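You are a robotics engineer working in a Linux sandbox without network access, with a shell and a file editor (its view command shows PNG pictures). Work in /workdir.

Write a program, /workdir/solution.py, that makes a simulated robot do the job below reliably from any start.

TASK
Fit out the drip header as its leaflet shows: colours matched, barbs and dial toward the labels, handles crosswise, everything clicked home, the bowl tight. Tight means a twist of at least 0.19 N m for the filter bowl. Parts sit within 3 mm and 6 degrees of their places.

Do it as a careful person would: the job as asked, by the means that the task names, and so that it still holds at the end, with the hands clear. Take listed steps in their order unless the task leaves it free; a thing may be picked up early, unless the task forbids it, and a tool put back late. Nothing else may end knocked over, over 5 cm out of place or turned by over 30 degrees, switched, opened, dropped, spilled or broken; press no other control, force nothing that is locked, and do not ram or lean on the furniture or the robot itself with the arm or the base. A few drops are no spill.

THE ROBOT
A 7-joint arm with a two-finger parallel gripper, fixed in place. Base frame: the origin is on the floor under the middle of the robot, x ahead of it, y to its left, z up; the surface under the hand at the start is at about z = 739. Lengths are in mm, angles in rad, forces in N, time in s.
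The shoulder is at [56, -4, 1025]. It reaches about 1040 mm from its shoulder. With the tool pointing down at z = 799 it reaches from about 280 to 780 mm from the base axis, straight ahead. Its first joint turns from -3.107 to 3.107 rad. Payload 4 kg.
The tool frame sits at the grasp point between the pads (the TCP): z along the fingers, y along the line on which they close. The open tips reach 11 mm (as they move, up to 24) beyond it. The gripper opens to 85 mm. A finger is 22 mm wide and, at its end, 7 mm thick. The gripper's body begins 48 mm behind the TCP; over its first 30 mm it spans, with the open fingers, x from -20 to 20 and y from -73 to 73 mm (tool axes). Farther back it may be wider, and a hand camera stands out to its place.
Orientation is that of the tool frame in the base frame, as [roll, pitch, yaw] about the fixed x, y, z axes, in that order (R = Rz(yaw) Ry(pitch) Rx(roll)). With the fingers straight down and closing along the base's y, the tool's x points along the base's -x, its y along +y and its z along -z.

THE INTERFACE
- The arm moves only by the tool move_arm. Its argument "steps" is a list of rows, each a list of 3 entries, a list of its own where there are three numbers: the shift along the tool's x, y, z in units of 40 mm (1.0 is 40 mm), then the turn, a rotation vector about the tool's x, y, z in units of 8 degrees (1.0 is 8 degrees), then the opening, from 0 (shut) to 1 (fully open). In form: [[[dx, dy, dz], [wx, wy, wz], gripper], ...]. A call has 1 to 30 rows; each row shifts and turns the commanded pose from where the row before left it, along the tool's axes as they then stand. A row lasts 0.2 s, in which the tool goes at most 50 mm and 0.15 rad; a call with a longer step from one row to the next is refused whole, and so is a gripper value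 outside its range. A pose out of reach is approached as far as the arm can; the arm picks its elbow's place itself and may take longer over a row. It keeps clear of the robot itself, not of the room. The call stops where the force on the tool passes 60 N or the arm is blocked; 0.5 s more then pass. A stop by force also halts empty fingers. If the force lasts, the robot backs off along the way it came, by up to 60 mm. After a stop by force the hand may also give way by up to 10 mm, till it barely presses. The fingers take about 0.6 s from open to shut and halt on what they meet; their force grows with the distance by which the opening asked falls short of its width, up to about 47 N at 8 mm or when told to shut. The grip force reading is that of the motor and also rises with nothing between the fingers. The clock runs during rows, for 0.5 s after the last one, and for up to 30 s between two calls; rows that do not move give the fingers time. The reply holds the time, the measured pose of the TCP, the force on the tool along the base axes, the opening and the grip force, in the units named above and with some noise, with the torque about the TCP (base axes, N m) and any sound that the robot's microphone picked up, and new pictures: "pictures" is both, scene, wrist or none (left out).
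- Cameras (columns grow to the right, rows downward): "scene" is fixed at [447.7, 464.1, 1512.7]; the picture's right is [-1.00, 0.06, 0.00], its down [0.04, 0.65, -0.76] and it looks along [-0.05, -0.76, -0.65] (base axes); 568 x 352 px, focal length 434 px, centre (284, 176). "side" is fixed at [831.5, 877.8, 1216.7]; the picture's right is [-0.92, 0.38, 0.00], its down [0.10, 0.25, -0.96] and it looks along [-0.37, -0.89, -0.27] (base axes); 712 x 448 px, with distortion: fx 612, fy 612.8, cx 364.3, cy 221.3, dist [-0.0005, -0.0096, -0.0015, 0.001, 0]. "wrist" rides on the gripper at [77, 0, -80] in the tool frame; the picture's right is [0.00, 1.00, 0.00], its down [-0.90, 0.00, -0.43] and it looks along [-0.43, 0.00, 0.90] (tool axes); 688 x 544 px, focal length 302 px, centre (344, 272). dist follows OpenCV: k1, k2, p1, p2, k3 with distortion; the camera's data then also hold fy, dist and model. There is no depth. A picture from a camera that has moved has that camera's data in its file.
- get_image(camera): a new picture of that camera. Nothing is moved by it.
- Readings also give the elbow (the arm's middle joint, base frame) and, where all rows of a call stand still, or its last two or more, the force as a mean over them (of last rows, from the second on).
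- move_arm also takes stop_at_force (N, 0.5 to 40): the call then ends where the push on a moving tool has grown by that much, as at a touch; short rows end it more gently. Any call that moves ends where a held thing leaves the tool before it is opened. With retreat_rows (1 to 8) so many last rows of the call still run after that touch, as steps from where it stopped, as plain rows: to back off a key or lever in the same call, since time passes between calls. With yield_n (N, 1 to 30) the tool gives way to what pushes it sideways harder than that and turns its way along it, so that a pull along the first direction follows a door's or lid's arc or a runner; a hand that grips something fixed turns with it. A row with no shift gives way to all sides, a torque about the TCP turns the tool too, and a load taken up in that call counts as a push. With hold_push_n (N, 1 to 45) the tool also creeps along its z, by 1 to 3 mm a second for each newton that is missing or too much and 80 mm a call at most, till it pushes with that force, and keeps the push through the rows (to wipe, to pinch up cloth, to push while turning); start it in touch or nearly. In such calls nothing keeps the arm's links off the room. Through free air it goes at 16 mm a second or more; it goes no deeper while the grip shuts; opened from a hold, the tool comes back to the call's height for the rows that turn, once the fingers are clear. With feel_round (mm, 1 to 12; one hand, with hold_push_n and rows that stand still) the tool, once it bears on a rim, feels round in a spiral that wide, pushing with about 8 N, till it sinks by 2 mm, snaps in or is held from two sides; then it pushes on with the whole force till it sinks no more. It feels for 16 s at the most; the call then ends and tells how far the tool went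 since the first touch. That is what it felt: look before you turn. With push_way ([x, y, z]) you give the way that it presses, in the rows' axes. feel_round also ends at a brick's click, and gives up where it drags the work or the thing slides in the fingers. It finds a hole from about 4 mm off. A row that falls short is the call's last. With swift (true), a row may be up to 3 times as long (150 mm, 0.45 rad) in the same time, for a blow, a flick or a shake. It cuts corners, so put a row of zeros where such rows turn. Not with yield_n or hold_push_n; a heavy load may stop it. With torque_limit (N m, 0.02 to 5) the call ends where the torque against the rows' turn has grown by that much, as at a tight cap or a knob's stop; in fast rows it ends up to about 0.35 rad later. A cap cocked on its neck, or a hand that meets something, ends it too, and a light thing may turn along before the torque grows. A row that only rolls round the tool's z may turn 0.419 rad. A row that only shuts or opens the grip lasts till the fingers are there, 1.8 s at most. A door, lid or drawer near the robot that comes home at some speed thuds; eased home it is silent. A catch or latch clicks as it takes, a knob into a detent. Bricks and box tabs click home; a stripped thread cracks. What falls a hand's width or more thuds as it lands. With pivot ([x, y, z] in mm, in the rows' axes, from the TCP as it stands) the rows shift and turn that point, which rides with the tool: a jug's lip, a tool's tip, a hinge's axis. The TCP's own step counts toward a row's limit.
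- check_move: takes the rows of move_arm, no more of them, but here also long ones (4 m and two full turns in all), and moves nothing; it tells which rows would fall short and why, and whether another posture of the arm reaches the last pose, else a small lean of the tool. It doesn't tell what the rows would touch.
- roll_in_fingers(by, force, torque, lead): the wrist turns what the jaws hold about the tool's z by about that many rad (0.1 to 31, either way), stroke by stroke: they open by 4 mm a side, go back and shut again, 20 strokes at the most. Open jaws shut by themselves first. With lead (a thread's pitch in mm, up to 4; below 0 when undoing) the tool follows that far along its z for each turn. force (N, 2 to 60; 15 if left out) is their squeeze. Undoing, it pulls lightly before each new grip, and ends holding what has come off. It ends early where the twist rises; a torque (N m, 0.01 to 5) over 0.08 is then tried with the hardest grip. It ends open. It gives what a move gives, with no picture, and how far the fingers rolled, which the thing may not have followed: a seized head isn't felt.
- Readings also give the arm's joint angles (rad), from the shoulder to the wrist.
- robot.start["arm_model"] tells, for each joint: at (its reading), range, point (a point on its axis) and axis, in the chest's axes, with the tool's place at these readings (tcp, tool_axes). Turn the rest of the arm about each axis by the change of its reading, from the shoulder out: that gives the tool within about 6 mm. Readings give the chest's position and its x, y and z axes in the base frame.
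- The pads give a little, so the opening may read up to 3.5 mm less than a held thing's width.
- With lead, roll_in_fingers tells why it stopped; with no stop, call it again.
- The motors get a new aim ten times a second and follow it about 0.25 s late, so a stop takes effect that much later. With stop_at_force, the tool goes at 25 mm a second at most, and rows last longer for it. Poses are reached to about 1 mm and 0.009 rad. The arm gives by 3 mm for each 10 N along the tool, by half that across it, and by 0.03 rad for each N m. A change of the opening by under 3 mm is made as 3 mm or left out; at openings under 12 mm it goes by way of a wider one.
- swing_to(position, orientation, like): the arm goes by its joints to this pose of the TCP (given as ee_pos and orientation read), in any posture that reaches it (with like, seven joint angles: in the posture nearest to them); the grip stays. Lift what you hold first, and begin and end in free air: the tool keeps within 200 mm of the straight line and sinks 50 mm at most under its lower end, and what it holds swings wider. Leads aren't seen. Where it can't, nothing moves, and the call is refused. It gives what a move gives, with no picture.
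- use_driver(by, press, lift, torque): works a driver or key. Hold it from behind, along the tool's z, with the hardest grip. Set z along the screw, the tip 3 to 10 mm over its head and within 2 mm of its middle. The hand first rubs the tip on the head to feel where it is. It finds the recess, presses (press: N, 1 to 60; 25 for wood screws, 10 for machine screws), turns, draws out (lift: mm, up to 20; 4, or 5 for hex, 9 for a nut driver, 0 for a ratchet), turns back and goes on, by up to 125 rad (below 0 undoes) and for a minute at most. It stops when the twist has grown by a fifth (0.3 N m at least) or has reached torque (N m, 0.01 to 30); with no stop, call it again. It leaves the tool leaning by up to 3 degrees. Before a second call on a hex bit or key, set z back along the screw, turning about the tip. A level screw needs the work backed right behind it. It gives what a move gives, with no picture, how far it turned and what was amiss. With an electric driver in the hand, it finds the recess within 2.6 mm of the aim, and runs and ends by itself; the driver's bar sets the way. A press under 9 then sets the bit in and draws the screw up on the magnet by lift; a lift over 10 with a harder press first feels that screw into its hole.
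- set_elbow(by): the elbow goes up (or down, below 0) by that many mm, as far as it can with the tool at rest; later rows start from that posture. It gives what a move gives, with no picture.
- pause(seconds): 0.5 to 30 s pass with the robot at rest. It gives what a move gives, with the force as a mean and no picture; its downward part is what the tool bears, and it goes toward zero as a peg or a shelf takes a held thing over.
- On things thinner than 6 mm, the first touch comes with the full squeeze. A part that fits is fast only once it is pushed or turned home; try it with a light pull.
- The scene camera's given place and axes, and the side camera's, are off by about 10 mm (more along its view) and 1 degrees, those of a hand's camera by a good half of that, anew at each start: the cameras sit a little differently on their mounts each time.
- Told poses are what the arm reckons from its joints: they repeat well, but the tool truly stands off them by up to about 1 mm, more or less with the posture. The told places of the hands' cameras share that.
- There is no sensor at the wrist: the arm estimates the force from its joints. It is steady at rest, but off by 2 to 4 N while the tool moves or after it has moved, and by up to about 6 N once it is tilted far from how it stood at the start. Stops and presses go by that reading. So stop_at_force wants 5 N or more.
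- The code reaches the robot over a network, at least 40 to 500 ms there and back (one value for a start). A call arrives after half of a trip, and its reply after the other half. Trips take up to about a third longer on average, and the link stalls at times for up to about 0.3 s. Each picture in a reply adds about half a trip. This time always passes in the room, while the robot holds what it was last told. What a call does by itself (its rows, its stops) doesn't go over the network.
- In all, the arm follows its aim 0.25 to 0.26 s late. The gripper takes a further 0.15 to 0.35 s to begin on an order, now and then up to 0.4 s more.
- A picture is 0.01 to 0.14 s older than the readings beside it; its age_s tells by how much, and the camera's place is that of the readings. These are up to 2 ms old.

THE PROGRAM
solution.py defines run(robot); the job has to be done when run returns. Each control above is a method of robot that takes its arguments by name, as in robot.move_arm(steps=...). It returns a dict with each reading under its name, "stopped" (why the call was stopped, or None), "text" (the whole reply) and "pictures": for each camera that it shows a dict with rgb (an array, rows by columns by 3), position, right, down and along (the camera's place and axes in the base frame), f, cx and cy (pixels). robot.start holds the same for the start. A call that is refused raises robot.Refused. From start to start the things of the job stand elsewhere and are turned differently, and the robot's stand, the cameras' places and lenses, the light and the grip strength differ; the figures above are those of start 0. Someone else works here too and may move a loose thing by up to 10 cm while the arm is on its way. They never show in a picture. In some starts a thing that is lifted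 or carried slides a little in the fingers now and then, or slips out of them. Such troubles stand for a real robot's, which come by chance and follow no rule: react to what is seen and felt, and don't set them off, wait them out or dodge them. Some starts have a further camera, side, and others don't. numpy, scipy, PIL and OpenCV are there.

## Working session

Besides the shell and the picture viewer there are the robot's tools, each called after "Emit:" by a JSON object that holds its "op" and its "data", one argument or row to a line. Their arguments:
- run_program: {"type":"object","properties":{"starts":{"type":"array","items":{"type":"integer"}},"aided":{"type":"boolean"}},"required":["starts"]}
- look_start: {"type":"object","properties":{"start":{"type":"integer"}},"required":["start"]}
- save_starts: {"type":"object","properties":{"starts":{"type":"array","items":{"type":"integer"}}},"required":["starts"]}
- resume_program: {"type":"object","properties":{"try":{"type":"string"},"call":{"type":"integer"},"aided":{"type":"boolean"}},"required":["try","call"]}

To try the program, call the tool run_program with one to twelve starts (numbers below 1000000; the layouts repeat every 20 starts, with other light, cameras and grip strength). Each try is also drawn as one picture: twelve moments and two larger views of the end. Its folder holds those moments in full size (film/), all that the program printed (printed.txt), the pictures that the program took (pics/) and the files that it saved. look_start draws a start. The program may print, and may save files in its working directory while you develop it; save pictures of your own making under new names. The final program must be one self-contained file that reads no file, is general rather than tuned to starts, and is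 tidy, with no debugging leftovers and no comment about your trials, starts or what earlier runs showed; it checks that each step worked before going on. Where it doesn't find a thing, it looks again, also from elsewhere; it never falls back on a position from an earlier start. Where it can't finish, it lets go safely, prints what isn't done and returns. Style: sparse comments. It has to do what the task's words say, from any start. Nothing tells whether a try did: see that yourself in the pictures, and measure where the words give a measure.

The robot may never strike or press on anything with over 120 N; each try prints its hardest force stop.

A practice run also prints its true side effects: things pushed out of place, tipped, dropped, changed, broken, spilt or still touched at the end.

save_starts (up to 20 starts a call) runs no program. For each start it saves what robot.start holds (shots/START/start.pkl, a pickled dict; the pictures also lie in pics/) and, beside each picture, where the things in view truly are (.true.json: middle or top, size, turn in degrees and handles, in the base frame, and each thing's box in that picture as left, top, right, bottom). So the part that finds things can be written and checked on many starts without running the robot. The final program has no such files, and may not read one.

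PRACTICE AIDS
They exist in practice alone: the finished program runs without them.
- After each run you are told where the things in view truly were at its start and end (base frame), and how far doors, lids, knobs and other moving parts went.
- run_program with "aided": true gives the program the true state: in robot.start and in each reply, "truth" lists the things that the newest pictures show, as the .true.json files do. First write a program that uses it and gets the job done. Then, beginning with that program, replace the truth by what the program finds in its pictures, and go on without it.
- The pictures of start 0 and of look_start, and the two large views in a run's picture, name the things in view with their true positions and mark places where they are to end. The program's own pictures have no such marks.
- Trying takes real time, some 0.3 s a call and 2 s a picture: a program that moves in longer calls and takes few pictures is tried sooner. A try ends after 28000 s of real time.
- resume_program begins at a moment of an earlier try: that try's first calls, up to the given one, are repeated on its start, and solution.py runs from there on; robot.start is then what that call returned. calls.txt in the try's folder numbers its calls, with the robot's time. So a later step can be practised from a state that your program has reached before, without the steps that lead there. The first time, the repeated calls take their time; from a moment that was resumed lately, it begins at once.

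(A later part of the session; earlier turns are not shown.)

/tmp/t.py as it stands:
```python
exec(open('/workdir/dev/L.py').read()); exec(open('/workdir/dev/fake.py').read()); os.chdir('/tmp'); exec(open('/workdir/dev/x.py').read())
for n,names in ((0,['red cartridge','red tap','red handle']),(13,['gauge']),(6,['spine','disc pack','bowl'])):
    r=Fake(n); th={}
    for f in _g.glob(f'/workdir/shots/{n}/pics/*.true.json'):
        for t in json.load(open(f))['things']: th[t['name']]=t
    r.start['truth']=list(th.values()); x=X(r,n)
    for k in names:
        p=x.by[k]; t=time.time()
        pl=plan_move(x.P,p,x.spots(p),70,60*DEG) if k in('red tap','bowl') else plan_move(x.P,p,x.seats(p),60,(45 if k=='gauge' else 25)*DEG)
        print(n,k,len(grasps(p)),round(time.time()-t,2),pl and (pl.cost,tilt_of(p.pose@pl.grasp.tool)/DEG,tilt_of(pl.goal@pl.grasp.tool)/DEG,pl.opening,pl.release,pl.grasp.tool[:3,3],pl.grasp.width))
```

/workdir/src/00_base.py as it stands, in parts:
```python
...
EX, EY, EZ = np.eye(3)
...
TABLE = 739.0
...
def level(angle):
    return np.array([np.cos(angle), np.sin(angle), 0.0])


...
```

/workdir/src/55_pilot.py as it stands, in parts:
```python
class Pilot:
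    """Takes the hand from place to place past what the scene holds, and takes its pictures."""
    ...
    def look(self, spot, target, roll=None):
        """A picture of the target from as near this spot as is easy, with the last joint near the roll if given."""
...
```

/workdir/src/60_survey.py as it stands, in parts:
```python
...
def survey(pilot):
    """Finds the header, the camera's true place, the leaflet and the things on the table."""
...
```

```bash
cd /workdir; cat src/50_grasp.py src/55_pilot.py src/60_survey.py src/65_plan.py; cat dev/x.py dev/ds.py dev/L.py dev/mkscene.py dev/fake.py dev/build.py dev/h_survey.py
```

```text
# The tool's pose in the part's frame, the width between the pads, and how far it is from being a firm hold.
Grasp = collections.namedtuple('Grasp', 'tool width cost')
PLAYS = (18, 12, 8)


def backed(T, by):
    return T @ pose(t=(0, 0, -by))


def holds_on(line, closing, way_in, middle):
    """The grasps on a grip line from one direction."""
    points, R, tip = np.linspace(line.start, line.end, 65), frame(way_in, closing)[:3, :3], fingertip(line.width)
    length = np.linalg.norm(points[-1] - points[0])
    slant = abs((points[-1] - points[0]) @ way_in) / length
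    anchors = points[np.linspace(0, 64, min(int(length / 4) + 1, 11) if slant > 0.3 else 3).astype(int)]
    depths = np.array((0,) if slant > 0.99 else (-2, 2, 6, 11))
    spots = (anchors[:, None] - way_in * (tip - depths)[:, None]).reshape(-1, 3)
    local = (points - spots[:, None]) @ R
    touch = (np.abs(local[..., 0]) < 11.2) & (local[..., 2] < tip + 0.1) & (local[..., 2] > tip - 37)
    count = np.maximum(touch.sum(1), 1)
    aside, lever = (local[..., 0] * touch).sum(1) / count, np.linalg.norm(touch @ points / count[:, None] - middle, axis=1)
    contact = count * length / 65
    costs = 12 / contact + (aside / 8) ** 2 + (lever / 60) ** 2
    return [Grasp(pose(R, spots[k]), line.width, costs[k]) for k in np.flatnonzero(contact > 7)]


def grasps(part):
    """The ways to take hold of a part as it lies."""
    up, found = part.pose[2, :3], []
    upright = abs(up[2]) > 0.95
    for line in part.grips:
        ways = line.ways or ([level(k * np.pi / 12) for k in range(12)] if upright else [unit(np.cross(EZ, up))])
        for closing in [sign * way for way in ways for sign in (-1, 1) if abs(way @ up) < 0.45]:
            for lean in np.arange(-180, 180, 15 if upright else 7.5) * DEG:
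                way_in = np.cross(closing, EZ) * np.sin(lean) - EZ * np.cos(lean)
                if way_in @ up < -0.4:
                    found += holds_on(line, closing, way_in, part.middle)
    return found


def lowest(poses, balls):
    return (poses[..., 2, :3] @ balls[:, :3].T + poses[..., 2, 3:] - balls[:, 3]).min(-1)


def over_table(poses, width):
    return np.minimum(lowest(poses, hand_balls(width)), lowest(poses, hand_balls(width + 12))) - TABLE


def hand_room(T, width, solids):
    """The cost of the hand's nearness to things as it shuts or opens here, and the opening that suits."""
    best = (np.inf, None)
    shut = min(clearance(T, hand_balls(width), solids, 10), 3 * over_table(T, width))
    for play in PLAYS if shut > 1 else ():
        balls = hand_balls(width + play)
        room = min(shut, clearance(T, balls, solids, 10), clearance(backed(T, 15), balls, solids, 10))
        if room > 1.0:
            best = min(best, (4 / room - 0.4 + 4 / play - 0.2, width + play), key=lambda option: option[0])
        if room >= shut:
            break
    return best


def slips_on(grasp, part):
    """Whether the open fingers get to this grasp without touching the part."""
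    return all(clearance(backed(grasp.tool, by), hand_balls(grasp.width + play), part.body, 3) > least
               for by, play, least in ((0, 8, 2), (0, 0, -0.7), (12, 8, 2), (25, 8, 2)))


class Pilot:
    """Takes the hand from place to place past what the scene holds, and takes its pictures."""

    def __init__(self, robot):
        self.robot, self.arm = robot, Arm(robot)
        self.model = self.arm.model
        self.column = rod(60, TABLE - 50, self.model.shoulder[2] + 60, 'print', 12).at(pose(t=self.model.shoulder * [1, 1, 0]))
        self.eye, self.white, self.scene = MOUNT, None, None
        self.held, self.hold = None, None  # the part in the fingers, and its pose in the tool's frame

    def picture(self):
        return View(self.robot.get_image(camera='wrist')['pictures']['wrist'], self.arm.gap, self.eye, self.white)

    def obstacles(self, *without):
        return [self.column] + (self.scene.solids(*without) + self.scene.bounds if self.scene else [])

    def load(self):
        """Balls round the hand and what it holds."""
        balls = hand_balls(round(self.arm.gap))
        if self.held:
            balls = np.vstack([balls, np.column_stack([apply(self.hold, self.held.balls[:, :3]), self.held.balls[:, 3]])])
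        return balls

    def legs(self, a, b):
        """Postures from one to another, close enough for the robot to swing straight from each to the next."""
        path = np.array([self.model.forward(q)[:3, 3] for q in np.linspace(a, b, 7)])
        stray = np.linalg.norm(path - np.linspace(path[0], path[-1], 7), axis=1).max()
        if stray < 150 and path[:, 2].min() > path[[0, -1], 2].min() - 35:
            return [b]
        return self.legs(a, (a + b) / 2) + self.legs((a + b) / 2, b)

    def route(self, joints):
        """How far to rise first, and the postures to swing through to end over this one, clear of everything."""
        balls, solids, goal = self.load(), self.obstacles(self.held), self.model.forward(joints)

        def clear(q):
            T = self.model.forward(q)
            return (apply(T, balls[:, :3])[:, 2] - balls[:, 3]).min() > TABLE + 55 and clearance(T, balls, solids) > room

        def passable(a, b):
            count = int(np.abs((b - a) * [9, 9, 8, 7, 4, 5, 2]).sum() * 3) + 3
            return all(clear(a + (b - a) * (k * 0.618 % 1)) for k in range(1, count))

        lifts = (0, 30, 60, 100, 150, 210, 290)
        for room in (14, 5):
            starts, ends = ({lift: q for lift in lifts
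                             if (q := self.model.track(low, shifted(T, lift * EZ))) is not None and clear(q)}
                            for low, T in ((self.arm.joints, self.arm.tool), (joints, goal)))
            for up, down, tuck in sorted(itertools.product(starts, ends, (0, 0.2, 0.45)),
                                         key=lambda way: way[0] + way[1] + 700 * way[2]):
                way = [starts[up], ends[down]]
                if tuck:
                    way.insert(1, np.mean(way, 0) - tuck * np.array([0, 1, 0, -0.3, 0, -0.7, 0]))
                if all(passable(a, b) for a, b in zip(way, way[1:])):
                    return up, [q for a, b in zip(way, way[1:]) for q in self.legs(a, b)]
        raise Trouble('there is no free way there')

    def glide(self, joints):
        """Goes to a posture by the joints: in rows where they end in that posture, else with swings."""
        start = q = self.arm.joints
        path = np.array([self.model.forward(q)[:3, 3] for q in np.linspace(start, joints, 7)])
        change = np.abs(joints - start)
        count = int(max(np.linalg.norm(np.diff(path, axis=0), axis=1).max() / 6, np.linalg.norm(change) / 0.13)) + 1
        poses = [self.model.forward(q) for q in np.linspace(start, joints, count + 1)[1:]]
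        if all((q := self.model.track(q, T)) is not None for T in poses) and np.abs(q - joints).max() < 0.2:
            return self.arm.follow(poses)
        try:
            return self.arm.swing(joints)
        except Trouble:
            if change.max() < 0.5:
                raise
            return self.glide((start + joints) / 2) and self.glide(joints)

    def travel(self, joints):
        goal, (up, way) = self.model.forward(joints), self.route(joints)
        if not ((not up or self.arm.rise(up, 35)) and all(self.glide(q) for q in way)
                and (np.linalg.norm(goal[:3, 3] - self.arm.tool[:3, 3]) < 5 or self.arm.line(goal, 30))):
            raise Trouble(f'the arm stopped on its way: {self.arm.stopped}')

    def look(self, spot, target, roll=None):
        """A picture of the target from as near this spot as is easy, with the last joint near the roll if given."""
        inward = unit((self.model.shoulder + 520 * unit((spot - self.model.shoulder) * [1, 1, 0]) - spot) * [1, 1, 0])
        poses, costs = [], []
        for pull, lift, yaw in itertools.product(range(0, 320, 40), (0, 60, 140), np.arange(12) * np.pi / 6):
            origin = spot + pull * inward + lift * EZ
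            poses.append(frame(target - origin, level(yaw), origin) @ turn(-13 * DEG, EX) @ inv(self.eye))
            costs.append(pull / 60 + lift / 50)
        q, strain = self.model.postures(np.array(poses))
        cost = strain + np.array(costs)[:, None] + 0.15 * np.abs(q - self.arm.joints).max(-1)
        if roll is not None:
            cost += (q[..., 6] - roll) ** 2
        solids, balls = self.obstacles(self.held), self.load()
        for k in np.argsort(cost.min(1))[:np.isfinite(cost.min(1)).sum()]:
            joints = self.model.track(q[k, cost[k].argmin()], poses[k])
            if joints is not None and clearance(poses[k], balls, solids) > 20:
                self.travel(joints)
                return self.picture()
        raise Trouble('there is no place to look from')


CLOSE_LOOKS = [((40, -90, 260), (120, -30, 15), 1.4), ((160, -140, 260), (160, -40, 15), 0.0),
               ((290, -90, 260), (210, -30, 15), -1.4)]
WIDE_LOOKS = [(530, -160), (530, 150), (170, 130), (-190, 150), (-190, -160), (170, -190)]


def first_sight(pilot):
    """A rough pose of the header and its labels' colours, from the start's pictures or else by looking round."""
    pictures = pilot.robot.start['pictures']
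    for name in sorted(pictures, key=lambda name: name != 'wrist'):
        if spotted := spot_header(View(pictures[name], pilot.arm.gap, MOUNT)):
            return spotted
    foot = pilot.model.shoulder * [1, 1, 0]
    for far, bearing in itertools.product((500, 620), (0, 0.45, -0.45, 0.9)):
        view = pilot.look(foot + 400 * level(bearing) + (TABLE + 420) * EZ, foot + far * level(bearing) + TABLE * EZ, 0.0)
        if spotted := spot_header(view):
            return spotted
    raise Trouble('the header is not to be seen')


def wide_looks(pilot, lean=(0, 0, 0)):
    header = pilot.scene.header
    return [pilot.look(apply(header, np.add((x, y, 390), lean)), apply(header, (x, y, 0)), 0.0) for x, y in WIDE_LOOKS]


def survey(pilot):
    """Finds the header, the camera's true place, the leaflet and the things on the table."""
    header, colours = first_sight(pilot)
    pilot.scene, views = Scene(header, colours), []
    for attempt in range(3):
        lean = np.array([20, -30, 25]) * attempt
        views += [pilot.look(apply(header, spot + lean), apply(header, target), roll) for spot, target, roll in CLOSE_LOOKS]
        views += wide_looks(pilot, lean)
        fitted = calibrate(views, colours)
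        if fitted and fitted[2] > 0.65:
            break
    else:
        raise Trouble('the camera could not be lined up with the header')
    header, pilot.eye, _ = fitted
    pilot.white = np.median([view.white for view in views], 0)
    pilot.scene = scene = Scene(header, colours)
    for view in views:
        view.set_eye(pilot.eye)
    if (leaflet := find_leaflet(views, header)) is not None:
        scene.leaflet = LEAFLET.at(leaflet)
    return views


HOVER = 75.0
Plan = collections.namedtuple('Plan', 'cost grasp opening goal release')


def tilt_of(poses):
    return np.arccos(np.clip(-poses[..., 2, 2], -1, 1))


def ways_out(T, lift):
    """A pose of the tool, the one straight above it, and the one behind it."""
    return T, pose(t=lift * EZ) @ T, backed(T, HOVER)


def strain_at(model, poses, lift):
    return np.max([model.postures(T)[1] for T in ways_out(poses, lift)], 0).min(1)


def plan_move(pilot, part, goals, lift, slant):
    """The best grasp that takes a part from where it is to one of the goals, or None.

    The goals are (pose, cost) pairs that share one tilt; the hand should lean less than the slant there.
    """
    model, solids, options = pilot.model, pilot.obstacles(part), grasps(part)
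    poses, extras = np.array([T for T, _ in goals]), np.array([cost for _, cost in goals])
    tools = np.array([grasp.tool for grasp in options])
    picks, leans = part.pose @ tools, tilt_of(poses[0] @ tools)
    costs = [grasp.cost for grasp in options] + 0.5 * (tilt_of(picks) / (50 * DEG)) ** 4 + (leans / slant) ** 2
    usable = [k for k, grasp in enumerate(options) if leans[k] < 1.6 * slant
              and over_table(np.array([picks[k], poses[0] @ tools[k]]), grasp.width).min() > 1.2]
    if not usable:
        return None
    costs = costs[usable] + strain_at(model, picks[usable], HOVER)
    best, rooms = Plan(np.inf, None, None, None, None), {}
    for order in np.argsort(costs):
        grasp, pick, cost = options[usable[order]], picks[usable[order]], costs[order]
        if cost + 0.15 >= best.cost or len(rooms) > 2500:
            break
        tight, opening = hand_room(pick, grasp.width, solids)
        if cost + tight + 0.15 >= best.cost or not slips_on(grasp, part) or model.easiest(*ways_out(pick, HOVER)) is None:
            continue
        places = poses @ grasp.tool
        totals = cost + tight + extras + strain_at(model, places, lift)
        for j in np.argsort(totals)[:24]:
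            if totals[j] + 0.1 >= best.cost:
                break
            key = (grasp.width, *places[j].round(1).flat)
            tight, release = rooms[key] = rooms.get(key) or hand_room(places[j], grasp.width, solids)
            if totals[j] + tight < best.cost and model.easiest(*ways_out(places[j], lift)) is not None:
                best = Plan(totals[j] + tight, grasp, opening, poses[j], release)
    return best if best.grasp else None
# helpers for aided experiments
import pickle, os, time, re
np.set_printoptions(precision=2, suppress=True, linewidth=190)
NAMES={'cartridge':'flow cartridge','tap':'line tap','handle':'tap handle','gauge':'pressure gauge','spine':'filter spine','disc pack':'filter disc pack','bowl':'filter bowl'}
def tname(p): return (p.colour+' ' if p.colour in COLOURS else '')+NAMES[p.name]
def centre(p): return apply(p.pose,(p.corners.max(0)+p.corners.min(0))/2)
LOG=open('log.txt','a')
def log(*a): print(*a,file=LOG,flush=True)
class X:
    def __init__(s,robot,n=None):
        s.n=n if n is not None else int(os.getcwd().split('start')[-1].split('_')[0])
        s.P=P=Pilot(robot); s.arm=P.arm; s.robot=robot
        H,P.eye,P.white,L,th=pickle.load(open(f'/workdir/dev/scene_{s.n}.pkl','rb'))
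        P.scene=s.sc=Scene(H,list(COLOURS)); s.sc.leaflet=LEAFLET.at(L); s.H=H
        for t in s.sc.things: t.put(*th[str(t)])
        s.by={str(t):t for t in s.sc.things}
        tr={t['name']:t for t in robot.start['truth']}
        sp=s.by['spine']
        if 'filter spine' in tr: sp.put(pose(t=np.array(tr['filter spine']['centre'])-46*EZ),spread(1,1,.5,.01,.01,.1))
        old=s.arm.note
        def note(r):
            old(r); s.r=r
        s.arm.note=note
    def pic(s,tag=''):
        r=s.robot.get_image(camera='wrist'); s.truth={t['name']:t for t in r.get('truth',[])}
        log('pic',tag); return View(r['pictures']['wrist'],s.arm.gap,s.P.eye,s.P.white)
    def true(s,p):
        t=s.truth.get(tname(p))
        if t: log('  true',p,apply(inv(s.H),t['centre']),'yaw',round(wrap(t['yaw']*DEG-heading(s.H[:,0]))/DEG),'tilt',t['tilt'])
    def seat(s,p,yaw=0): return s.H@pose(rot(yaw*EZ),(p.x,0,p.seat))
    def seats(s,p): return [(s.seat(p,a),0) for a in np.arange(p.turns or 24)*2*np.pi/(p.turns or 24)]
    def spots(s,p,rest=(0,0)):
        c=apply(p.pose,p.middle); sol=s.P.obstacles(p); out=[]
        for dx,dy in itertools.product(range(-240,241,40),repeat=2):
            q=np.array([c[0]+dx,c[1]+dy,TABLE])
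            if not s.sc.on_table(q): continue
            room=clearance(pose(t=q),np.array([[0,0,10,0.]]),sol,100)
            out.append((np.hypot(dx,dy)/300+max(90-room,0)/20+abs(np.hypot(q[0]-60,q[1])-480)/300,q))
        out.sort(key=lambda a:a[0])
        return [(p.resting(rest,a*np.pi/6,q),c) for c,q in out[:4] for a in range(12)]
    def pick(s,p,goals,lift,slant):
        t=time.time(); pl=plan_move(s.P,p,goals,lift,slant); 
        if pl is None: raise Trouble(f'no plan {p}')
        T=p.pose@pl.grasp.tool; log(p,'plan',round(pl.cost,2),'tilts',tilt_of(T)/DEG,tilt_of(pl.goal@pl.grasp.tool)/DEG,pl.opening,pl.release,pl.grasp.tool[:3,3],round(time.time()-t,1))
        s.arm.opening=pl.opening/85
        s.P.travel(s.P.model.track(s.P.model.easiest(*ways_out(T,HOVER)),backed(T,HOVER)))
        v=s.pic('hover'); s.true(p)
        old=p.pose; tip=0.003 if old[2,2]>.999 else .05
        p.put(*refine(s.sc.sights(p,p.pose,[v]),p.body,p.pose,spread(2,2,0.3,tip,tip,.1))); log('  moved',(inv(old)@p.pose)[:3,3],rotvec((inv(old)@p.pose)[:3,:3])/DEG,apply(inv(s.H),centre(p)))
        T=p.pose@pl.grasp.tool
        s.arm.line(backed(T,45)); ok=s.arm.line(T,10,stop_at_force=10); s.arm.settle(T); log('  down',ok,s.arm.stopped,s.arm.force)
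        v=s.pic('down')
        old=p.pose; p.put(*refine(s.sc.sights(p,p.pose,[v]),p.body,p.pose,p.doubt*4+spread(.5,.5,.2,.002,.002,.01))); log('  moved',(inv(old)@p.pose)[:3,3],rotvec((inv(old)@p.pose)[:3,:3])/DEG)
        s.arm.set_gap(0); log('  grip',s.arm.gap,s.r['grasp_force'],s.arm.force)
        s.P.held,s.P.hold=p,inv(s.arm.tool)@p.pose; s.P.hold[1,3]-=apply(s.P.hold,p.grips[0].start)[1]*0; p.put(None)
        s.arm.rise(HOVER); s.inhand('lifted')
        return pl
    def inhand(s,tag):
        p=s.P.held; v=s.pic(tag); s.true(p); T=s.arm.tool@s.P.hold
        N,d=refine([(v,v.fingers+s.sc.solids(p)+s.sc.labels)],p.body,T,spread(1.5,1.5,1.5,.03,.03,.06)); E=inv(s.arm.tool)@N
        log('  hold change (tool)',apply(E,p.middle)-apply(s.P.hold,p.middle),rotvec(E[:3,:3]@s.P.hold[:3,:3].T)/DEG,'gap',s.arm.gap,'est',apply(inv(s.H)@N,(p.corners.max(0)+p.corners.min(0))/2),'sd',np.sqrt(np.diag(d)))
        s.P.hold=E
    def over(s,G,lift):
        T=G@inv(s.P.hold); s.P.travel(s.P.model.track(s.P.model.easiest(*ways_out(T,lift)),shifted(T,lift*EZ))); s.inhand('over')
    def state(s,tag=''):
        F=inv(s.H)@s.arm.tool@(s.P.hold if s.P.held else np.eye(4)); R=s.H[:3,:3].T
        extra=' | '.join(l for l in re.split(r'\n',s.arm.text) if not re.match(r'(time|ee_pos|orientation|wrist_force|ft_torque|finger_gap|grasp_force|joint|elbow|chest|mean force)',l))
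        log(f"  {tag} t{s.r['time']:.1f}",F[:3,3],rotvec(F[:3,:3])/DEG,'F',R@s.arm.force,'M',R@s.arm.torque,'gap',s.arm.gap,extra[:420])
    def goto(s,G,**k):
        r=s.arm.line(G@inv(s.P.hold),**k); return r
    def release(s,pl,up=70):
        p=s.P.held; p.put(s.arm.tool@s.P.hold,spread(2,2,1,.01,.01,.05)); s.arm.set_gap(pl.release); s.state('open'); s.P.held=None; s.arm.line(backed(s.arm.tool,up)); s.pic('released'); s.true(p)
    def stand(s,p):
        pl=s.pick(p,s.spots(p),HOVER,60*DEG); s.over(pl.goal,HOVER)
        s.goto(shifted(pl.goal,8*EZ)); s.goto(shifted(pl.goal,-4*EZ),stride=3,stop_at_force=6); s.state('set'); s.release(pl)
        p.put(pl.goal,spread(2,2,.3,.003,.003,.1))
    def probe(s,G,top,step=1.5,fmax=50,low=-25):
        s.goto(shifted(G,top*EZ)); s.arm.settle(shifted(G,top*EZ)@inv(s.P.hold)); s.arm.rest(3); s.state('start'); f0=s.arm.force[2]
        z=top
        while z>low:
            z-=step
            s.arm.call('move_arm',steps=[[(s.arm.tool[:3,:3].T@(-step*EZ)/40).tolist(),[0,0,0],s.arm.opening]]+[[[0,0,0],[0,0,0],s.arm.opening]]*2,pictures='none'); s.state(f'z{z:.1f}')
            if s.arm.force[2]-f0>fmax or s.arm.stopped: break
        s.pic('probed'); s.true(s.P.held)
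    def press(s,p,force,gap=0):
        top=p.pose@pose(t=p.height*EZ); T=pose(s.arm.tool[:3,:3],top[:3,3]+(fingertip(0)+6)*EZ)
        s.arm.set_gap(gap); s.arm.line(T); s.arm.settle(T); s.state('above')
        s.arm.line(shifted(T,-15*EZ),3,stop_at_force=5); s.state('touch')
        for f in force:
            s.arm.rest(8,hold_push_n=f); s.state(f'push{f}')
        s.arm.rise(50); s.pic('pressed'); s.true(p)
    def feel(s,G,entry,offs,force=12,wide=3,rows=2):
        A=s.arm
        for o in offs:
            S=shifted(G,s.H[:3,:3]@[o[0],o[1],entry+3])@inv(s.P.hold)
            A.line(shifted(A.tool,(S[2,3]-A.tool[2,3])*EZ),8); A.line(S); A.settle(S); s.state(f'off{o}')
            A.rest(rows,hold_push_n=force,feel_round=wide,push_way=(A.tool[:3,:3].T@-EZ).tolist()); s.state('felt')
        s.pic('felt'); s.true(s.P.held)
    def push(s,forces,rows=6):
        for f in forces:
            s.arm.rest(rows,hold_push_n=f,push_way=(s.arm.tool[:3,:3].T@-EZ).tolist()); s.state(f'push{f}')
            if 'snap' in s.arm.text: break
# dataset access: S = list of starts; get(s) -> (H, eye, views(survey), near views, truth)
exec(open('/workdir/dev/t_scene.py').read().split("if __name__")[0]); exec(open('/workdir/dev/data.py').read())
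RUNS={s:'005' for s in (21,22,23,24,27,28,29,30)}
for d in sorted(_g.glob('/workdir/runs/*_start*')):
    if os.path.exists(d+'/survey.txt'): RUNS[int(d.split('start')[-1])]=os.path.basename(d)[:3]
S=[0,5,6,10,13,14]+sorted(RUNS)
def get(s):
    f=f'/workdir/dev/cal_{s}.pkl'
    if s<20:
        pics=pickle.load(open(f'/workdir/runs/004_start{s}/data.pkl','rb'))[1]
        vs=[View(p,gap,MOUNT) for tag,gap,p,T in pics if tag in('survey','calib')]
        vs=[v for i,v in enumerate(vs) if i==0 or np.abs(v.tool-vs[i-1].tool).max()>5]; near=[]
    else:
        vs=load(f'{RUNS[s]}_start{s}'); vs,near=vs[:9],(vs[9:] if s!=21 else [])
    if not os.path.exists(f): pickle.dump(calibrate(vs,list(COLOURS)),open(f,'wb'))
    H,eye,_=pickle.load(open(f,'rb'))
    for v in vs+near: v.set_eye(eye)
    return H,eye,vs,near,truth(s)
def crop(im,v,p,half=110,size=170):
    c=v.project(p); r=half*v.f/((p-v.origin)@v.camera[:3,2]); k=size/(2*r)
    return cv2.warpAffine(im,np.array([[k,0,size/2-k*c[0]],[0,k,size/2-k*c[1]]]),(size,size),flags=cv2.INTER_CUBIC)
def bestview(vs,p):
    ok=[v for v in vs if v.inside(v.project(p),25) and not v.read(v.hand,v.project(p))]
    return min(ok,key=lambda v:np.linalg.norm(p-v.origin)/(unit(v.origin-p)[2])) if ok else None
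import glob as _g, json, pickle, sys, time, os
exec(''.join(open(f).read() for f in sorted(_g.glob('/workdir/src/*.py'))))
np.set_printoptions(precision=2, suppress=True, linewidth=190)
def pic(p):
    d=json.load(open(p.replace('.png','.json'))); d['rgb']=cv2.imread(p)[...,::-1].copy(); return d
exec(open('/workdir/dev/masks.py').read())
# builds cached scenes for experiments: dev/scene_S.pkl = (H, eye, white, leaflet, {str(thing):(pose,doubt)})
exec(open('/workdir/dev/t_scene.py').read().split("if __name__")[0])
exec(open('/workdir/dev/data.py').read())
for s in map(int,sys.argv[1:]):
    if s<20:
        H,eye=cal[s]; pics=pickle.load(open(f'runs/004_start{s}/data.pkl','rb'))[1]
        vs=[View(p,gap,eye) for tag,gap,p,T in pics if tag in('survey','calib')]
        vs=[v for i,v in enumerate(vs) if i==0 or np.abs(v.tool-vs[i-1].tool).max()>5]
    else:
        H,eye=pickle.load(open(f'runs/005_start{s}/cal.pkl','rb')); vs=load(f'005_start{s}',eye)
    sc=Scene(H,list(COLOURS)); L=find_leaflet(vs,H); sc.leaflet=LEAFLET.at(L); th=truth(s); line=[]
    for p in sc.things:
        t=time.time(); sc.search(p,vs); dt=round(time.time()-t,1)
        if p.pose is None: line.append(f'{p} MISSING'); continue
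        if p in sc.racks: line.append(f'{p} {p.score:.2f}'); continue
        tr=th.get(tname(p)); 
        e=np.linalg.norm(centre(p)-tr['centre']) if tr else -1
        if e>1.5 or p.score<0.62 or e<0: line.append(f"{p} s{p.score:.2f} e{e:.1f} t{round(np.arccos(p.pose[2,2])/DEG)}/{tr and tr['tilt']}")
    print(s,'; '.join(line),flush=True)
    pickle.dump((H,eye,np.median([v.white for v in vs],0),L,{str(p):(p.pose,p.doubt) for p in sc.things}),open(f'dev/scene_{s}.pkl','wb'))
class Fake:
    """kinematic stand-in for the robot"""
    class Refused(Exception): pass
    def __init__(s,n):
        s.start=pickle.load(open(f'/workdir/shots/{n%20}/start.pkl','rb')); s.K=Kinematics(s.start); s.q=np.array(s.start['joint angles']); s.gap=85.; s.t=0; s.log=[]
    def rep(s,st=None):
        T=s.K.forward(s.q); return {'ee_pos':T[:3,3],'orientation':Rotation.from_matrix(T[:3,:3]).as_euler('xyz'),'joint angles':s.q.copy(),'finger_gap':s.gap,'wrist_force':[0,0,0],'ft_torque':[0,0,0],'stopped':st,'text':'','time':s.t}
    def swing_to(s,position,orientation,like):
        d=np.abs(np.array(like)-s.q).max(); s.t+=2+d/.45; s.q=np.array(like); s.log.append(f'S{d:.1f}'); return s.rep()
    def move_arm(s,steps,**k):
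        T=s.K.forward(s.q); s.t+=.7+.2*len(steps); s.log.append(f'r{len(steps)}')
        for d,w,g in steps:
            T=T@pose(rot(np.array(w)*8*DEG),np.array(d)*40); q=s.K.track(s.q,T); s.gap=g*85
            if q is None: return s.rep('short')
            s.q=q
        return s.rep()
import sys,glob
# build.py [harness.py] : concatenates src into solution.py
s=''.join(open(f).read() for f in sorted(glob.glob('/workdir/src/*.py')))
if len(sys.argv)>1: s+='\n\n'+open(sys.argv[1]).read()
open('/workdir/solution.py','w').write(s)
import pickle
def run(robot):
    P=Pilot(robot); views=survey(P); H=P.scene.header
    th={t['name']:t for t in robot.start['truth']}
    for n in ('filter bowl','pressure gauge','filter spine','red line tap'):
        if n in th:
            c=np.array(th[n]['centre']); side=level(np.random.default_rng(int(abs(c[0]))).uniform(0,6.28))
            try: P.look(c*[1,1,0]+(TABLE+230)*EZ+70*side,c)
            except Trouble as e: print(n,e)
    pickle.dump((H,P.eye),open('cal.pkl','wb'))
```

View /workdir/start0/pics/000_scene.png

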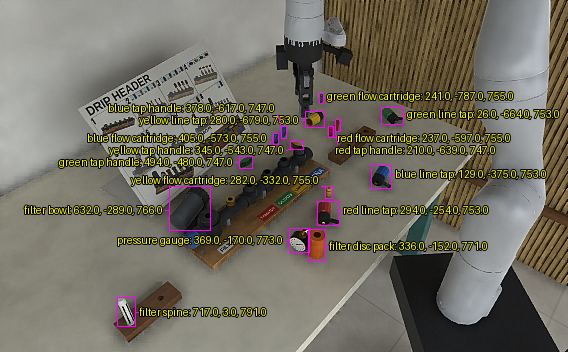

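```bash
cd /workdir; cat dev/data.py dev/t_scene.py dev/masks.py dev/lg.sh; cat /tmp/t2.py; ls runs/005_start22 runs/005_start22/pics | head -50; cat runs/005_start22/calls.txt | cut -c1-150 | head -60
```

```text
def load(d,eye=MOUNT,white=None,gap=85):
    return [View(pic(f),gap,eye,white) for f in sorted(_g.glob(f'/workdir/runs/{d}/pics/*_wrist.png'))[1:]]
exec(open('/workdir/dev/L.py').read())
cal=pickle.load(open('dev/cal004b.pkl','rb'))
NAMES={'cartridge':'flow cartridge','tap':'line tap','handle':'tap handle','gauge':'pressure gauge','spine':'filter spine','disc pack':'filter disc pack','bowl':'filter bowl'}
def truth(s):
    th={}
    for f in _g.glob(f'/workdir/shots/{s%20}/pics/*.true.json'):
        for t in json.load(open(f))['things']: th[t['name']]=t
    return th
def tname(p): return (p.colour+' ' if p.colour in COLOURS else '')+NAMES[p.name]
def centre(p): return apply(p.pose,(p.corners.max(0)+p.corners.min(0))/2)
def overlay(v,sc,S=1):
    im=cv2.resize(gam(v),None,fx=S,fy=S,interpolation=cv2.INTER_CUBIC)
    for so in [t.solids for t in sc.things if t.solids]+[[sc.leaflet]]:
        for s in so:
            if ((s.corners-v.origin)@v.camera[:3,2]).min()>20:
                h=cv2.convexHull(((v.project(s.corners)+.5)*S*8-4).astype(np.int32)); cv2.polylines(im,[h],True,(255,0,255),1,cv2.LINE_AA,3)
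    return im
if __name__=='__main__' and len(sys.argv)>1 and sys.argv[1].isdigit():
  out=[]
  for s in map(int,sys.argv[1:]):
    H,eye=cal[s]; pics=pickle.load(open(f'runs/004_start{s}/data.pkl','rb'))[1]
    vs=[View(p,gap,eye) for tag,gap,p,T in pics if tag in('survey','calib')]
    vs=[v for i,v in enumerate(vs) if i==0 or np.abs(v.tool-vs[i-1].tool).max()>5]
    sc=Scene(H,list(COLOURS)); t=time.time(); L=find_leaflet(vs,H); E=inv(H)@L; print(s,'leaflet',E[:3,3],rotvec(E[:3,:3])/DEG,round(time.time()-t,1))
    sc.leaflet=LEAFLET.at(L); th=truth(s)
    for p in sc.things:
        t=time.time(); sc.search(p,vs); dt=round(time.time()-t,1)
        if p.pose is None: print('  ',p,'MISSING',dt); continue
        if p in sc.racks: print('  ',p,round(p.score,2),dt,(inv(H)@p.pose)[:3,3]); continue
        tr=th[tname(p)]; print('  ',p,round(p.score,2),dt,centre(p)-tr['centre'],round(np.arccos(p.pose[2,2])/DEG),tr['tilt'])
    out+=[overlay(v,sc)[:400] for v in vs[1:3]]
  grid(out,2)
pal={'wood':(40,90,140),'black':(60,60,60),'grey':(200,130,130),'white':(255,255,255),'red':(0,0,255),'green':(0,200,0),'yellow':(0,255,255),'blue':(255,0,0),'orange':(0,128,255)}
def maskpic(v):
    im=np.zeros((544,688,3),np.uint8)
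    for c,col in pal.items(): im[v.mask(c)]=col
    return im
def gam(v,g=0.6): return (255*(v.raw[...,::-1]/255.)**g).astype(np.uint8)
def grid(out,cols,f='/tmp/m.png'):
    out=list(out)
    while len(out)%cols: out.append(out[0]*0)
    cv2.imwrite(f,np.vstack([np.hstack(out[i:i+cols]) for i in range(0,len(out),cols)]))
#!/bin/bash
# lg.sh run : compact log
cut -c1-${2:-240} runs/$1/log.txt | sed 's/M \[[^]]*\]//; s/  */ /g; s/ sd \[.*//; s/\[ /[/g; s/ \]/]/g' | grep -v '^pic'
exec(open('/tmp/t.py').read().split('for n,names')[0])
def mk(n):
    r=Fake(n); th={}
    for f in _g.glob(f'/workdir/shots/{n%20}/pics/*.true.json'):
        for t in json.load(open(f))['things']: th[t['name']]=t
    r.start['truth']=list(th.values()); return X(r,n)
if __name__=='__main__' and len(sys.argv)<2:
  for n,k in ((0,'red cartridge'),(0,'red tap'),(13,'gauge')):
    x=mk(n); p=x.by[k]; g=sorted(grasps(p),key=lambda g:g.cost+tilt_of(p.pose@g.tool))[::9][:60]; sol=x.P.obstacles(p)
    print(k,apply(inv(x.H),p.pose[:3,3]),p.pose[2,:3])
    for a in g[:12]:
        T=p.pose@a.tool; G=x.seat(p)@a.tool
        print('  ',round(tilt_of(T)/DEG),a.tool[:3,3],hand_room(T,a.width,sol),hand_room(T,a.width,sol,p.solids),strain_at(x.P.model,T[None],70),'|',round(tilt_of(G)/DEG),hand_room(G,a.width,sol),hand_room(G,a.width,sol,placed(p.body,x.seat(p))))
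runs/005_start22:
cal.pkl
calls.txt
film
film.png
pics
printed.txt
solution.py

runs/005_start22/pics:
000_scene.json
000_scene.png
000_side.json
000_side.png
000_wrist.json
000_wrist.png
003_wrist.json
003_wrist.png
008_wrist.json
008_wrist.png
012_wrist.json
012_wrist.png
015_wrist.json
015_wrist.png
017_wrist.json
017_wrist.png
021_wrist.json
021_wrist.png
024_wrist.json
024_wrist.png
026_wrist.json
026_wrist.png
029_wrist.json
029_wrist.png
032_wrist.json
032_wrist.png
034_wrist.json
034_wrist.png
037_wrist.json
037_wrist.png
039_wrist.json
039_wrist.png
1 9.4 s swing_to
2 9.7 s get_image
3 13.9 s swing_to
4 18.5 s swing_to
5 19.6 s move_arm
6 19.8 s get_image
7 24.1 s swing_to
8 28.1 s swing_to
9 28.4 s get_image
10 33.7 s swing_to
11 33.9 s get_image
12 38.1 s swing_to
13 38.4 s get_image
14 39.5 s move_arm
15 42.9 s swing_to
16 43.1 s get_image
17 45.5 s swing_to
18 45.7 s get_image
19 48.6 s swing_to
20 48.8 s get_image
21 51.7 s swing_to
22 51.9 s get_image
23 56.8 s swing_to
24 57.0 s get_image
25 60.1 s swing_to
26 60.2 s get_image
27 63.5 s swing_to
28 63.7 s get_image
29 67.4 s swing_to
30 67.6 s get_image
```

```bash
cd /workdir; cat > dev/h_survey.py <<'E'
import pickle
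def run(robot):
    open('survey.txt','w').write('x')
    P=Pilot(robot); views=survey(P); H=P.scene.header
    th={t['name']:t for t in robot.start['truth']}
    for n in ('filter bowl','pressure gauge','filter spine','red line tap'):
        if n in th:
            c=np.array(th[n]['centre']); side=level(np.random.default_rng(int(abs(c[0]))).uniform(0,6.28))
            try: P.look(c*[1,1,0]+(TABLE+230)*EZ+70*side,c)
            except Trouble as e: print(n,e)
    pickle.dump((H,P.eye),open('cal.pkl','wb'))
E
python3 dev/build.py dev/h_survey.py
```

```text
(no output)
```

Emit:
{"op": "run_program", "data": {
  "starts": [31,32,35,36,37,38,39],
  "aided": true
}}

```text
start 31: the program ran to its end; ended at 62 s after 29 calls; force stops 0; side effects: none; picture: runs/010_start31/film.png
truly, at the start (base frame, mm): filter disc pack middle [438.0, 233.0, 771.0], turned -48.0 degrees; red flow cartridge middle [749.0, -196.0, 755.0], turned -104.0 degrees; green flow cartridge middle [703.0, -116.0, 755.0], turned 60.0 degrees; yellow flow cartridge middle [387.0, 14.0, 755.0], turned 112.0 degrees; blue flow cartridge middle [427.0, -345.0, 755.0], turned -173.0 degrees; filter spine middle [504.0, 436.0, 791.0], turned -77.0 degrees; filter bowl middle [689.0, 514.0, 766.0], turned -99.0 degrees; pressure gauge middle [437.0, 116.0, 750.0], turned -9.0 degrees; red line tap middle [634.0, -189.0, 753.0], turned -178.0 degrees; red tap handle middle [563.0, -379.0, 747.0], turned 100.0 degrees; green line tap middle [720.0, -354.0, 753.0], turned -37.0 degrees; green tap handle middle [633.0, -298.0, 747.0], turned 85.0 degrees; yellow line tap middle [545.0, -519.0, 753.0], turned -14.0 degrees; yellow tap handle middle [642.0, -361.0,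 747.0], turned 102.0 degrees; blue line tap middle [644.0, -467.0, 753.0], turned -102.0 degrees; blue tap handle middle [456.0, -22.0, 747.0], turned 40.0 degrees
truly, at the end (base frame, mm): filter disc pack middle [438.0, 233.0, 771.0], turned -48.0 degrees; red flow cartridge middle [749.0, -196.0, 755.0], turned -104.0 degrees; green flow cartridge middle [703.0, -116.0, 755.0], turned 60.0 degrees; yellow flow cartridge middle [387.0, 14.0, 755.0], turned 112.0 degrees; blue flow cartridge middle [427.0, -345.0, 755.0], turned -173.0 degrees; filter spine middle [504.0, 436.0, 791.0], turned -77.0 degrees; filter bowl middle [689.0, 514.0, 766.0], turned -99.0 degrees; pressure gauge middle [437.0, 116.0, 750.0], turned -9.0 degrees; red line tap middle [634.0, -189.0, 753.0], turned -178.0 degrees; red tap handle middle [563.0, -379.0, 747.0], turned 100.0 degrees; green line tap middle [720.0, -354.0, 753.0], turned -37.0 degrees; green tap handle middle [633.0, -298.0, 747.0], turned 85.0 degrees; yellow line tap middle [545.0, -519.0, 753.0], turned -14.0 degrees; yellow tap handle middle [642.0, -361.0, 747.0], turned 102.0 degrees; blue line tap middle [644.0, -467.0, 753.0], turned -102.0 degrees; blue tap handle middle [456.0, -22.0, 747.0], turned 40.0 degrees

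start 32: the program ran to its end; ended at 63 s after 29 calls; force stops 0; side effects: none; picture: runs/010_start32/film.png
truly, at the start (base frame, mm): filter disc pack middle [365.0, -1.0, 771.0], turned 154.0 degrees; red flow cartridge middle [406.0, -373.0, 755.0], turned -133.0 degrees; green flow cartridge middle [427.0, -137.0, 755.0], turned 174.0 degrees; yellow flow cartridge middle [431.0, -100.0, 755.0], turned -3.0 degrees; blue flow cartridge middle [603.0, -429.0, 755.0], turned -159.0 degrees; filter spine middle [373.0, 327.0, 791.0], turned -61.0 degrees; filter bowl middle [617.0, 432.0, 766.0], turned 58.0 degrees; pressure gauge middle [638.0, 238.0, 758.0], turned -144.0 degrees; red line tap middle [740.0, -351.0, 753.0], turned 55.0 degrees; red tap handle middle [586.0, -240.0, 747.0], turned 37.0 degrees; green line tap middle [650.0, -505.0, 753.0], turned 63.0 degrees; green tap handle middle [424.0, -313.0, 747.0], turned 81.0 degrees; yellow line tap middle [504.0, -538.0, 753.0], turned 99.0 degrees; yellow tap handle middle [650.0, 74.0, 747.0], turned 87.0 degrees; blue line tap middle [674.0, -232.0, 753.0], turned 24.0 degrees; blue tap handle middle [659.0, -367.0, 747.0], turned -85.0 degrees
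truly, at the end (base frame, mm): filter disc pack middle [365.0, -1.0, 771.0], turned 154.0 degrees; red flow cartridge middle [406.0, -373.0, 755.0], turned -133.0 degrees; green flow cartridge middle [427.0, -137.0, 755.0], turned 174.0 degrees; yellow flow cartridge middle [431.0, -100.0, 755.0], turned -3.0 degrees; blue flow cartridge middle [603.0, -429.0, 755.0], turned -159.0 degrees; filter spine middle [373.0, 327.0, 791.0], turned -61.0 degrees; filter bowl middle [617.0, 432.0, 766.0], turned 58.0 degrees; pressure gauge middle [638.0, 238.0, 758.0], turned -144.0 degrees; red line tap middle [740.0, -351.0, 753.0], turned 55.0 degrees; red tap handle middle [586.0, -240.0, 747.0], turned 37.0 degrees; green line tap middle [650.0, -505.0, 753.0], turned 63.0 degrees; green tap handle middle [424.0, -313.0, 747.0], turned 81.0 degrees; yellow line tap middle [504.0, -538.0, 753.0], turned 99.0 degrees; yellow tap handle middle [650.0, 74.0, 747.0], turned 87.0 degrees; blue line tap middle [674.0, -232.0, 753.0], turned 24.0 degrees; blue tap handle middle [659.0, -367.0, 747.0], turned -85.0 degrees

start 35: the program ran to its end; ended at 72 s after 31 calls; force stops 0; side effects: none; picture: runs/010_start35/film.png
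truly, at the start (base frame, mm): filter disc pack middle [605.0, 365.0, 771.0], turned 113.0 degrees; red flow cartridge middle [767.0, -270.0, 755.0], turned -176.0 degrees; green flow cartridge middle [676.0, -385.0, 755.0], turned -35.0 degrees; yellow flow cartridge middle [817.0, -156.0, 755.0], turned -76.0 degrees; blue flow cartridge middle [646.0, -227.0, 755.0], turned 70.0 degrees; filter spine middle [454.0, 427.0, 791.0], turned -91.0 degrees; filter bowl middle [559.0, 612.0, 766.0], turned -138.0 degrees; pressure gauge middle [604.0, 180.0, 750.0], turned 69.0 degrees; red line tap middle [297.0, -87.0, 753.0], turned 125.0 degrees; red tap handle middle [403.0, -66.0, 747.0], turned 8.0 degrees; green line tap middle [552.0, -456.0, 753.0], turned 134.0 degrees; green tap handle middle [288.0, -225.0, 747.0], turned 74.0 degrees; yellow line tap middle [631.0, -156.0, 753.0], turned 73.0 degrees; yellow tap handle middle [393.0, -369.0, 747.0], turned -156.0 degrees; blue line tap middle [380.0, -240.0, 753.0], turned -89.0 degrees; blue tap handle middle [393.0, -15.0, 747.0], turned -37.0 degrees
truly, at the end (base frame, mm): filter disc pack middle [605.0, 365.0, 771.0], turned 113.0 degrees; red flow cartridge middle [767.0, -270.0, 755.0], turned -176.0 degrees; green flow cartridge middle [676.0, -385.0, 755.0], turned -35.0 degrees; yellow flow cartridge middle [817.0, -156.0, 755.0], turned -76.0 degrees; blue flow cartridge middle [646.0, -227.0, 755.0], turned 70.0 degrees; filter spine middle [454.0, 427.0, 791.0], turned -91.0 degrees; filter bowl middle [622.0, 668.0, 766.0], turned 134.0 degrees; pressure gauge middle [604.0, 180.0, 750.0], turned 69.0 degrees; red line tap middle [297.0, -87.0, 753.0], turned 125.0 degrees; red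 tap handle middle [403.0, -66.0, 747.0], turned 8.0 degrees; green line tap middle [552.0, -456.0, 753.0], turned 134.0 degrees; green tap handle middle [288.0, -225.0, 747.0], turned 74.0 degrees; yellow line tap middle [631.0, -156.0, 753.0], turned 73.0 degrees; yellow tap handle middle [393.0, -369.0, 747.0], turned -156.0 degrees; blue line tap middle [380.0, -240.0, 753.0], turned -89.0 degrees; blue tap handle middle [393.0, -15.0, 747.0], turned -37.0 degrees

start 36: the program ran to its end; ended at 61 s after 31 calls; force stops 0; side effects: none; picture: runs/010_start36/film.png
truly, at the start (base frame, mm): filter disc pack middle [623.0, -352.0, 771.0], turned 31.0 degrees; red flow cartridge middle [487.0, -529.0, 755.0], turned 176.0 degrees; green flow cartridge middle [204.0, -696.0, 755.0], turned 53.0 degrees; yellow flow cartridge middle [507.0, -613.0, 755.0], turned -60.0 degrees; blue flow cartridge middle [158.0, -701.0, 755.0], turned -131.0 degrees; filter spine middle [675.0, -60.0, 791.0], turned -132.0 degrees; filter bowl middle [786.0, -224.0, 766.0], turned -18.0 degrees; pressure gauge middle [755.0, 2.0, 750.0], turned -32.0 degrees; red line tap middle [430.0, -567.0, 753.0], turned -125.0 degrees; red tap handle middle [86.0, -583.0, 747.0], turned 64.0 degrees; green line tap middle [313.0, -662.0, 753.0], turned -6.0 degrees; green tap handle middle [366.0, -220.0, 747.0], turned 34.0 degrees; yellow line tap middle [546.0, -479.0, 753.0], turned 105.0 degrees; yellow tap handle middle [392.0, -636.0, 747.0], turned 10.0 degrees; blue line tap middle [286.0, -330.0, 753.0], turned -69.0 degrees; blue tap handle middle [408.0, -285.0, 747.0], turned 155.0 degrees
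truly, at the end (base frame, mm): filter disc pack middle [623.0, -352.0, 771.0], turned 31.0 degrees; red flow cartridge middle [487.0, -529.0, 755.0], turned 176.0 degrees; green flow cartridge middle [204.0, -696.0, 755.0], turned 53.0 degrees; yellow flow cartridge middle [507.0, -613.0, 755.0], turned -60.0 degrees; blue flow cartridge middle [158.0, -701.0, 755.0], turned -131.0 degrees; filter spine middle [675.0, -60.0, 791.0], turned -132.0 degrees; filter bowl middle [786.0, -224.0, 766.0], turned -18.0 degrees; pressure gauge middle [755.0, 2.0, 750.0], turned -32.0 degrees; red line tap middle [430.0, -567.0, 753.0], turned -125.0 degrees; red tap handle middle [86.0, -583.0, 747.0], turned 64.0 degrees; green line tap middle [313.0, -662.0, 753.0], turned -6.0 degrees; green tap handle middle [366.0, -220.0, 747.0], turned 34.0 degrees; yellow line tap middle [546.0, -479.0, 753.0], turned 105.0 degrees; yellow tap handle middle [392.0, -636.0, 747.0], turned 10.0 degrees; blue line tap middle [286.0, -330.0, 753.0], turned -69.0 degrees; blue tap handle middle [408.0, -285.0, 747.0], turned 155.0 degrees

start 37: the program ran to its end; ended at 80 s after 31 calls; force stops 0; side effects: none; picture: runs/010_start37/film.png
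truly, at the start (base frame, mm): filter disc pack middle [685.0, 432.0, 771.0], turned -36.0 degrees; red flow cartridge middle [517.0, -126.0, 755.0], turned -141.0 degrees; green flow cartridge middle [566.0, -351.0, 755.0], turned -133.0 degrees; yellow flow cartridge middle [823.0, -130.0, 755.0], turned 124.0 degrees; blue flow cartridge middle [639.0, -367.0, 755.0], turned 3.0 degrees; filter spine middle [509.0, 472.0, 791.0], turned -87.0 degrees; filter bowl middle [323.0, 337.0, 766.0], turned 100.0 degrees; pressure gauge middle [399.0, 229.0, 750.0], turned 67.0 degrees; red line tap middle [254.0, -130.0, 753.0], turned 158.0 degrees; red tap handle middle [570.0, -143.0, 747.0], turned 62.0 degrees; green line tap middle [325.0, -301.0, 753.0], turned 116.0 degrees; green tap handle middle [420.0, -75.0, 747.0], turned 93.0 degrees; yellow line tap middle [581.0, 85.0, 753.0], turned 157.0 degrees; yellow tap handle middle [625.0, -15.0, 747.0], turned -107.0 degrees; blue line tap middle [765.0, -273.0, 753.0], turned -134.0 degrees; blue tap handle middle [528.0, -297.0, 747.0], turned 17.0 degrees
truly, at the end (base frame, mm): filter disc pack middle [685.0, 432.0, 771.0], turned -36.0 degrees; red flow cartridge middle [517.0, -126.0, 755.0], turned -141.0 degrees; green flow cartridge middle [566.0, -351.0, 755.0], turned -133.0 degrees; yellow flow cartridge middle [823.0, -130.0, 755.0], turned 124.0 degrees; blue flow cartridge middle [639.0, -367.0, 755.0], turned 3.0 degrees; filter spine middle [509.0, 472.0, 791.0], turned -87.0 degrees; filter bowl middle [323.0, 337.0, 766.0], turned 100.0 degrees; pressure gauge middle [399.0, 229.0, 750.0], turned 67.0 degrees; red line tap middle [254.0, -130.0, 753.0], turned 158.0 degrees; red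 tap handle middle [570.0, -143.0, 747.0], turned 62.0 degrees; green line tap middle [325.0, -301.0, 753.0], turned 116.0 degrees; green tap handle middle [420.0, -75.0, 747.0], turned 93.0 degrees; yellow line tap middle [581.0, 85.0, 753.0], turned 157.0 degrees; yellow tap handle middle [625.0, -15.0, 747.0], turned -107.0 degrees; blue line tap middle [765.0, -273.0, 753.0], turned -134.0 degrees; blue tap handle middle [528.0, -297.0, 747.0], turned 17.0 degrees

start 38: the program ran to its end; ended at 79 s after 36 calls; force stops 0; side effects: none; picture: runs/010_start38/film.png
truly, at the start (base frame, mm): filter disc pack middle [676.0, 444.0, 771.0], turned 168.0 degrees; red flow cartridge middle [523.0, -126.0, 755.0], turned 3.0 degrees; green flow cartridge middle [386.0, 102.0, 755.0], turned -109.0 degrees; yellow flow cartridge middle [707.0, -249.0, 755.0], turned 4.0 degrees; blue flow cartridge middle [710.0, -104.0, 755.0], turned 29.0 degrees; filter spine middle [348.0, 519.0, 791.0], turned -102.0 degrees; filter bowl middle [517.0, 456.0, 766.0], turned -175.0 degrees; pressure gauge middle [359.0, 214.0, 750.0], turned -136.0 degrees; red line tap middle [315.0, -10.0, 753.0], turned 143.0 degrees; red tap handle middle [626.0, -221.0, 747.0], turned -103.0 degrees; green line tap middle [345.0, -298.0, 753.0], turned 44.0 degrees; green tap handle middle [611.0, -49.0, 747.0], turned 158.0 degrees; yellow line tap middle [586.0, 69.0, 753.0], turned 104.0 degrees; yellow tap handle middle [361.0, -117.0, 747.0], turned -26.0 degrees; blue line tap middle [542.0, -203.0, 753.0], turned 88.0 degrees; blue tap handle middle [615.0, -287.0, 747.0], turned -127.0 degrees
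truly, at the end (base frame, mm): filter disc pack middle [676.0, 444.0, 771.0], turned 168.0 degrees; red flow cartridge middle [523.0, -126.0, 755.0], turned 3.0 degrees; green flow cartridge middle [386.0, 102.0, 755.0], turned -109.0 degrees; yellow flow cartridge middle [707.0, -249.0, 755.0], turned 4.0 degrees; blue flow cartridge middle [710.0, -104.0, 755.0], turned 29.0 degrees; filter spine middle [348.0, 519.0, 791.0], turned -102.0 degrees; filter bowl middle [517.0, 456.0, 766.0], turned -175.0 degrees; pressure gauge middle [359.0, 214.0, 750.0], turned -136.0 degrees; red line tap middle [315.0, -10.0, 753.0], turned 143.0 degrees; red tap handle middle [626.0, -221.0, 747.0], turned -103.0 degrees; green line tap middle [345.0, -298.0, 753.0], turned 44.0 degrees; green tap handle middle [611.0, -49.0, 747.0], turned 158.0 degrees; yellow line tap middle [586.0, 69.0, 753.0], turned 104.0 degrees; yellow tap handle middle [361.0, -117.0, 747.0], turned -26.0 degrees; blue line tap middle [542.0, -203.0, 753.0], turned 88.0 degrees; blue tap handle middle [615.0, -287.0, 747.0], turned -127.0 degrees

start 39: the program ran to its end; ended at 67 s after 30 calls; force stops 0; side effects: none; picture: runs/010_start39/film.png
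truly, at the start (base frame, mm): filter disc pack middle [603.0, 47.0, 771.0], turned 168.0 degrees; red flow cartridge middle [567.0, -29.0, 755.0], turned 100.0 degrees; green flow cartridge middle [748.0, -152.0, 755.0], turned 156.0 degrees; yellow flow cartridge middle [354.0, -226.0, 755.0], turned 139.0 degrees; blue flow cartridge middle [527.0, -236.0, 755.0], turned -19.0 degrees; filter spine middle [564.0, 393.0, 791.0], turned -79.0 degrees; filter bowl middle [352.0, 355.0, 766.0], turned -153.0 degrees; pressure gauge middle [469.0, 387.0, 750.0], turned 77.0 degrees; red line tap middle [573.0, -448.0, 753.0], turned 15.0 degrees; red tap handle middle [271.0, -87.0, 747.0], turned -81.0 degrees; green line tap middle [463.0, -435.0, 753.0], turned 38.0 degrees; green tap handle middle [542.0, -135.0, 747.0], turned 139.0 degrees; yellow line tap middle [637.0, -98.0, 753.0], turned -48.0 degrees; yellow tap handle middle [689.0, -329.0, 747.0], turned 71.0 degrees; blue line tap middle [598.0, -287.0, 753.0], turned -40.0 degrees; blue tap handle middle [393.0, -55.0, 747.0], turned -55.0 degrees
truly, at the end (base frame, mm): filter disc pack middle [603.0, 47.0, 771.0], turned 168.0 degrees; red flow cartridge middle [567.0, -29.0, 755.0], turned 100.0 degrees; green flow cartridge middle [748.0, -152.0, 755.0], turned 156.0 degrees; yellow flow cartridge middle [354.0, -226.0, 755.0], turned 139.0 degrees; blue flow cartridge middle [527.0, -236.0, 755.0], turned -19.0 degrees; filter spine middle [564.0, 393.0, 791.0], turned -79.0 degrees; filter bowl middle [352.0, 355.0, 766.0], turned -153.0 degrees; pressure gauge middle [469.0, 387.0, 750.0], turned 77.0 degrees; red line tap middle [573.0, -448.0, 753.0], turned 15.0 degrees; red tap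 handle middle [271.0, -87.0, 747.0], turned -81.0 degrees; green line tap middle [463.0, -435.0, 753.0], turned 38.0 degrees; green tap handle middle [542.0, -135.0, 747.0], turned 139.0 degrees; yellow line tap middle [637.0, -98.0, 753.0], turned -48.0 degrees; yellow tap handle middle [689.0, -329.0, 747.0], turned 71.0 degrees; blue line tap middle [598.0, -287.0, 753.0], turned -40.0 degrees; blue tap handle middle [393.0, -55.0, 747.0], turned -55.0 degrees
```

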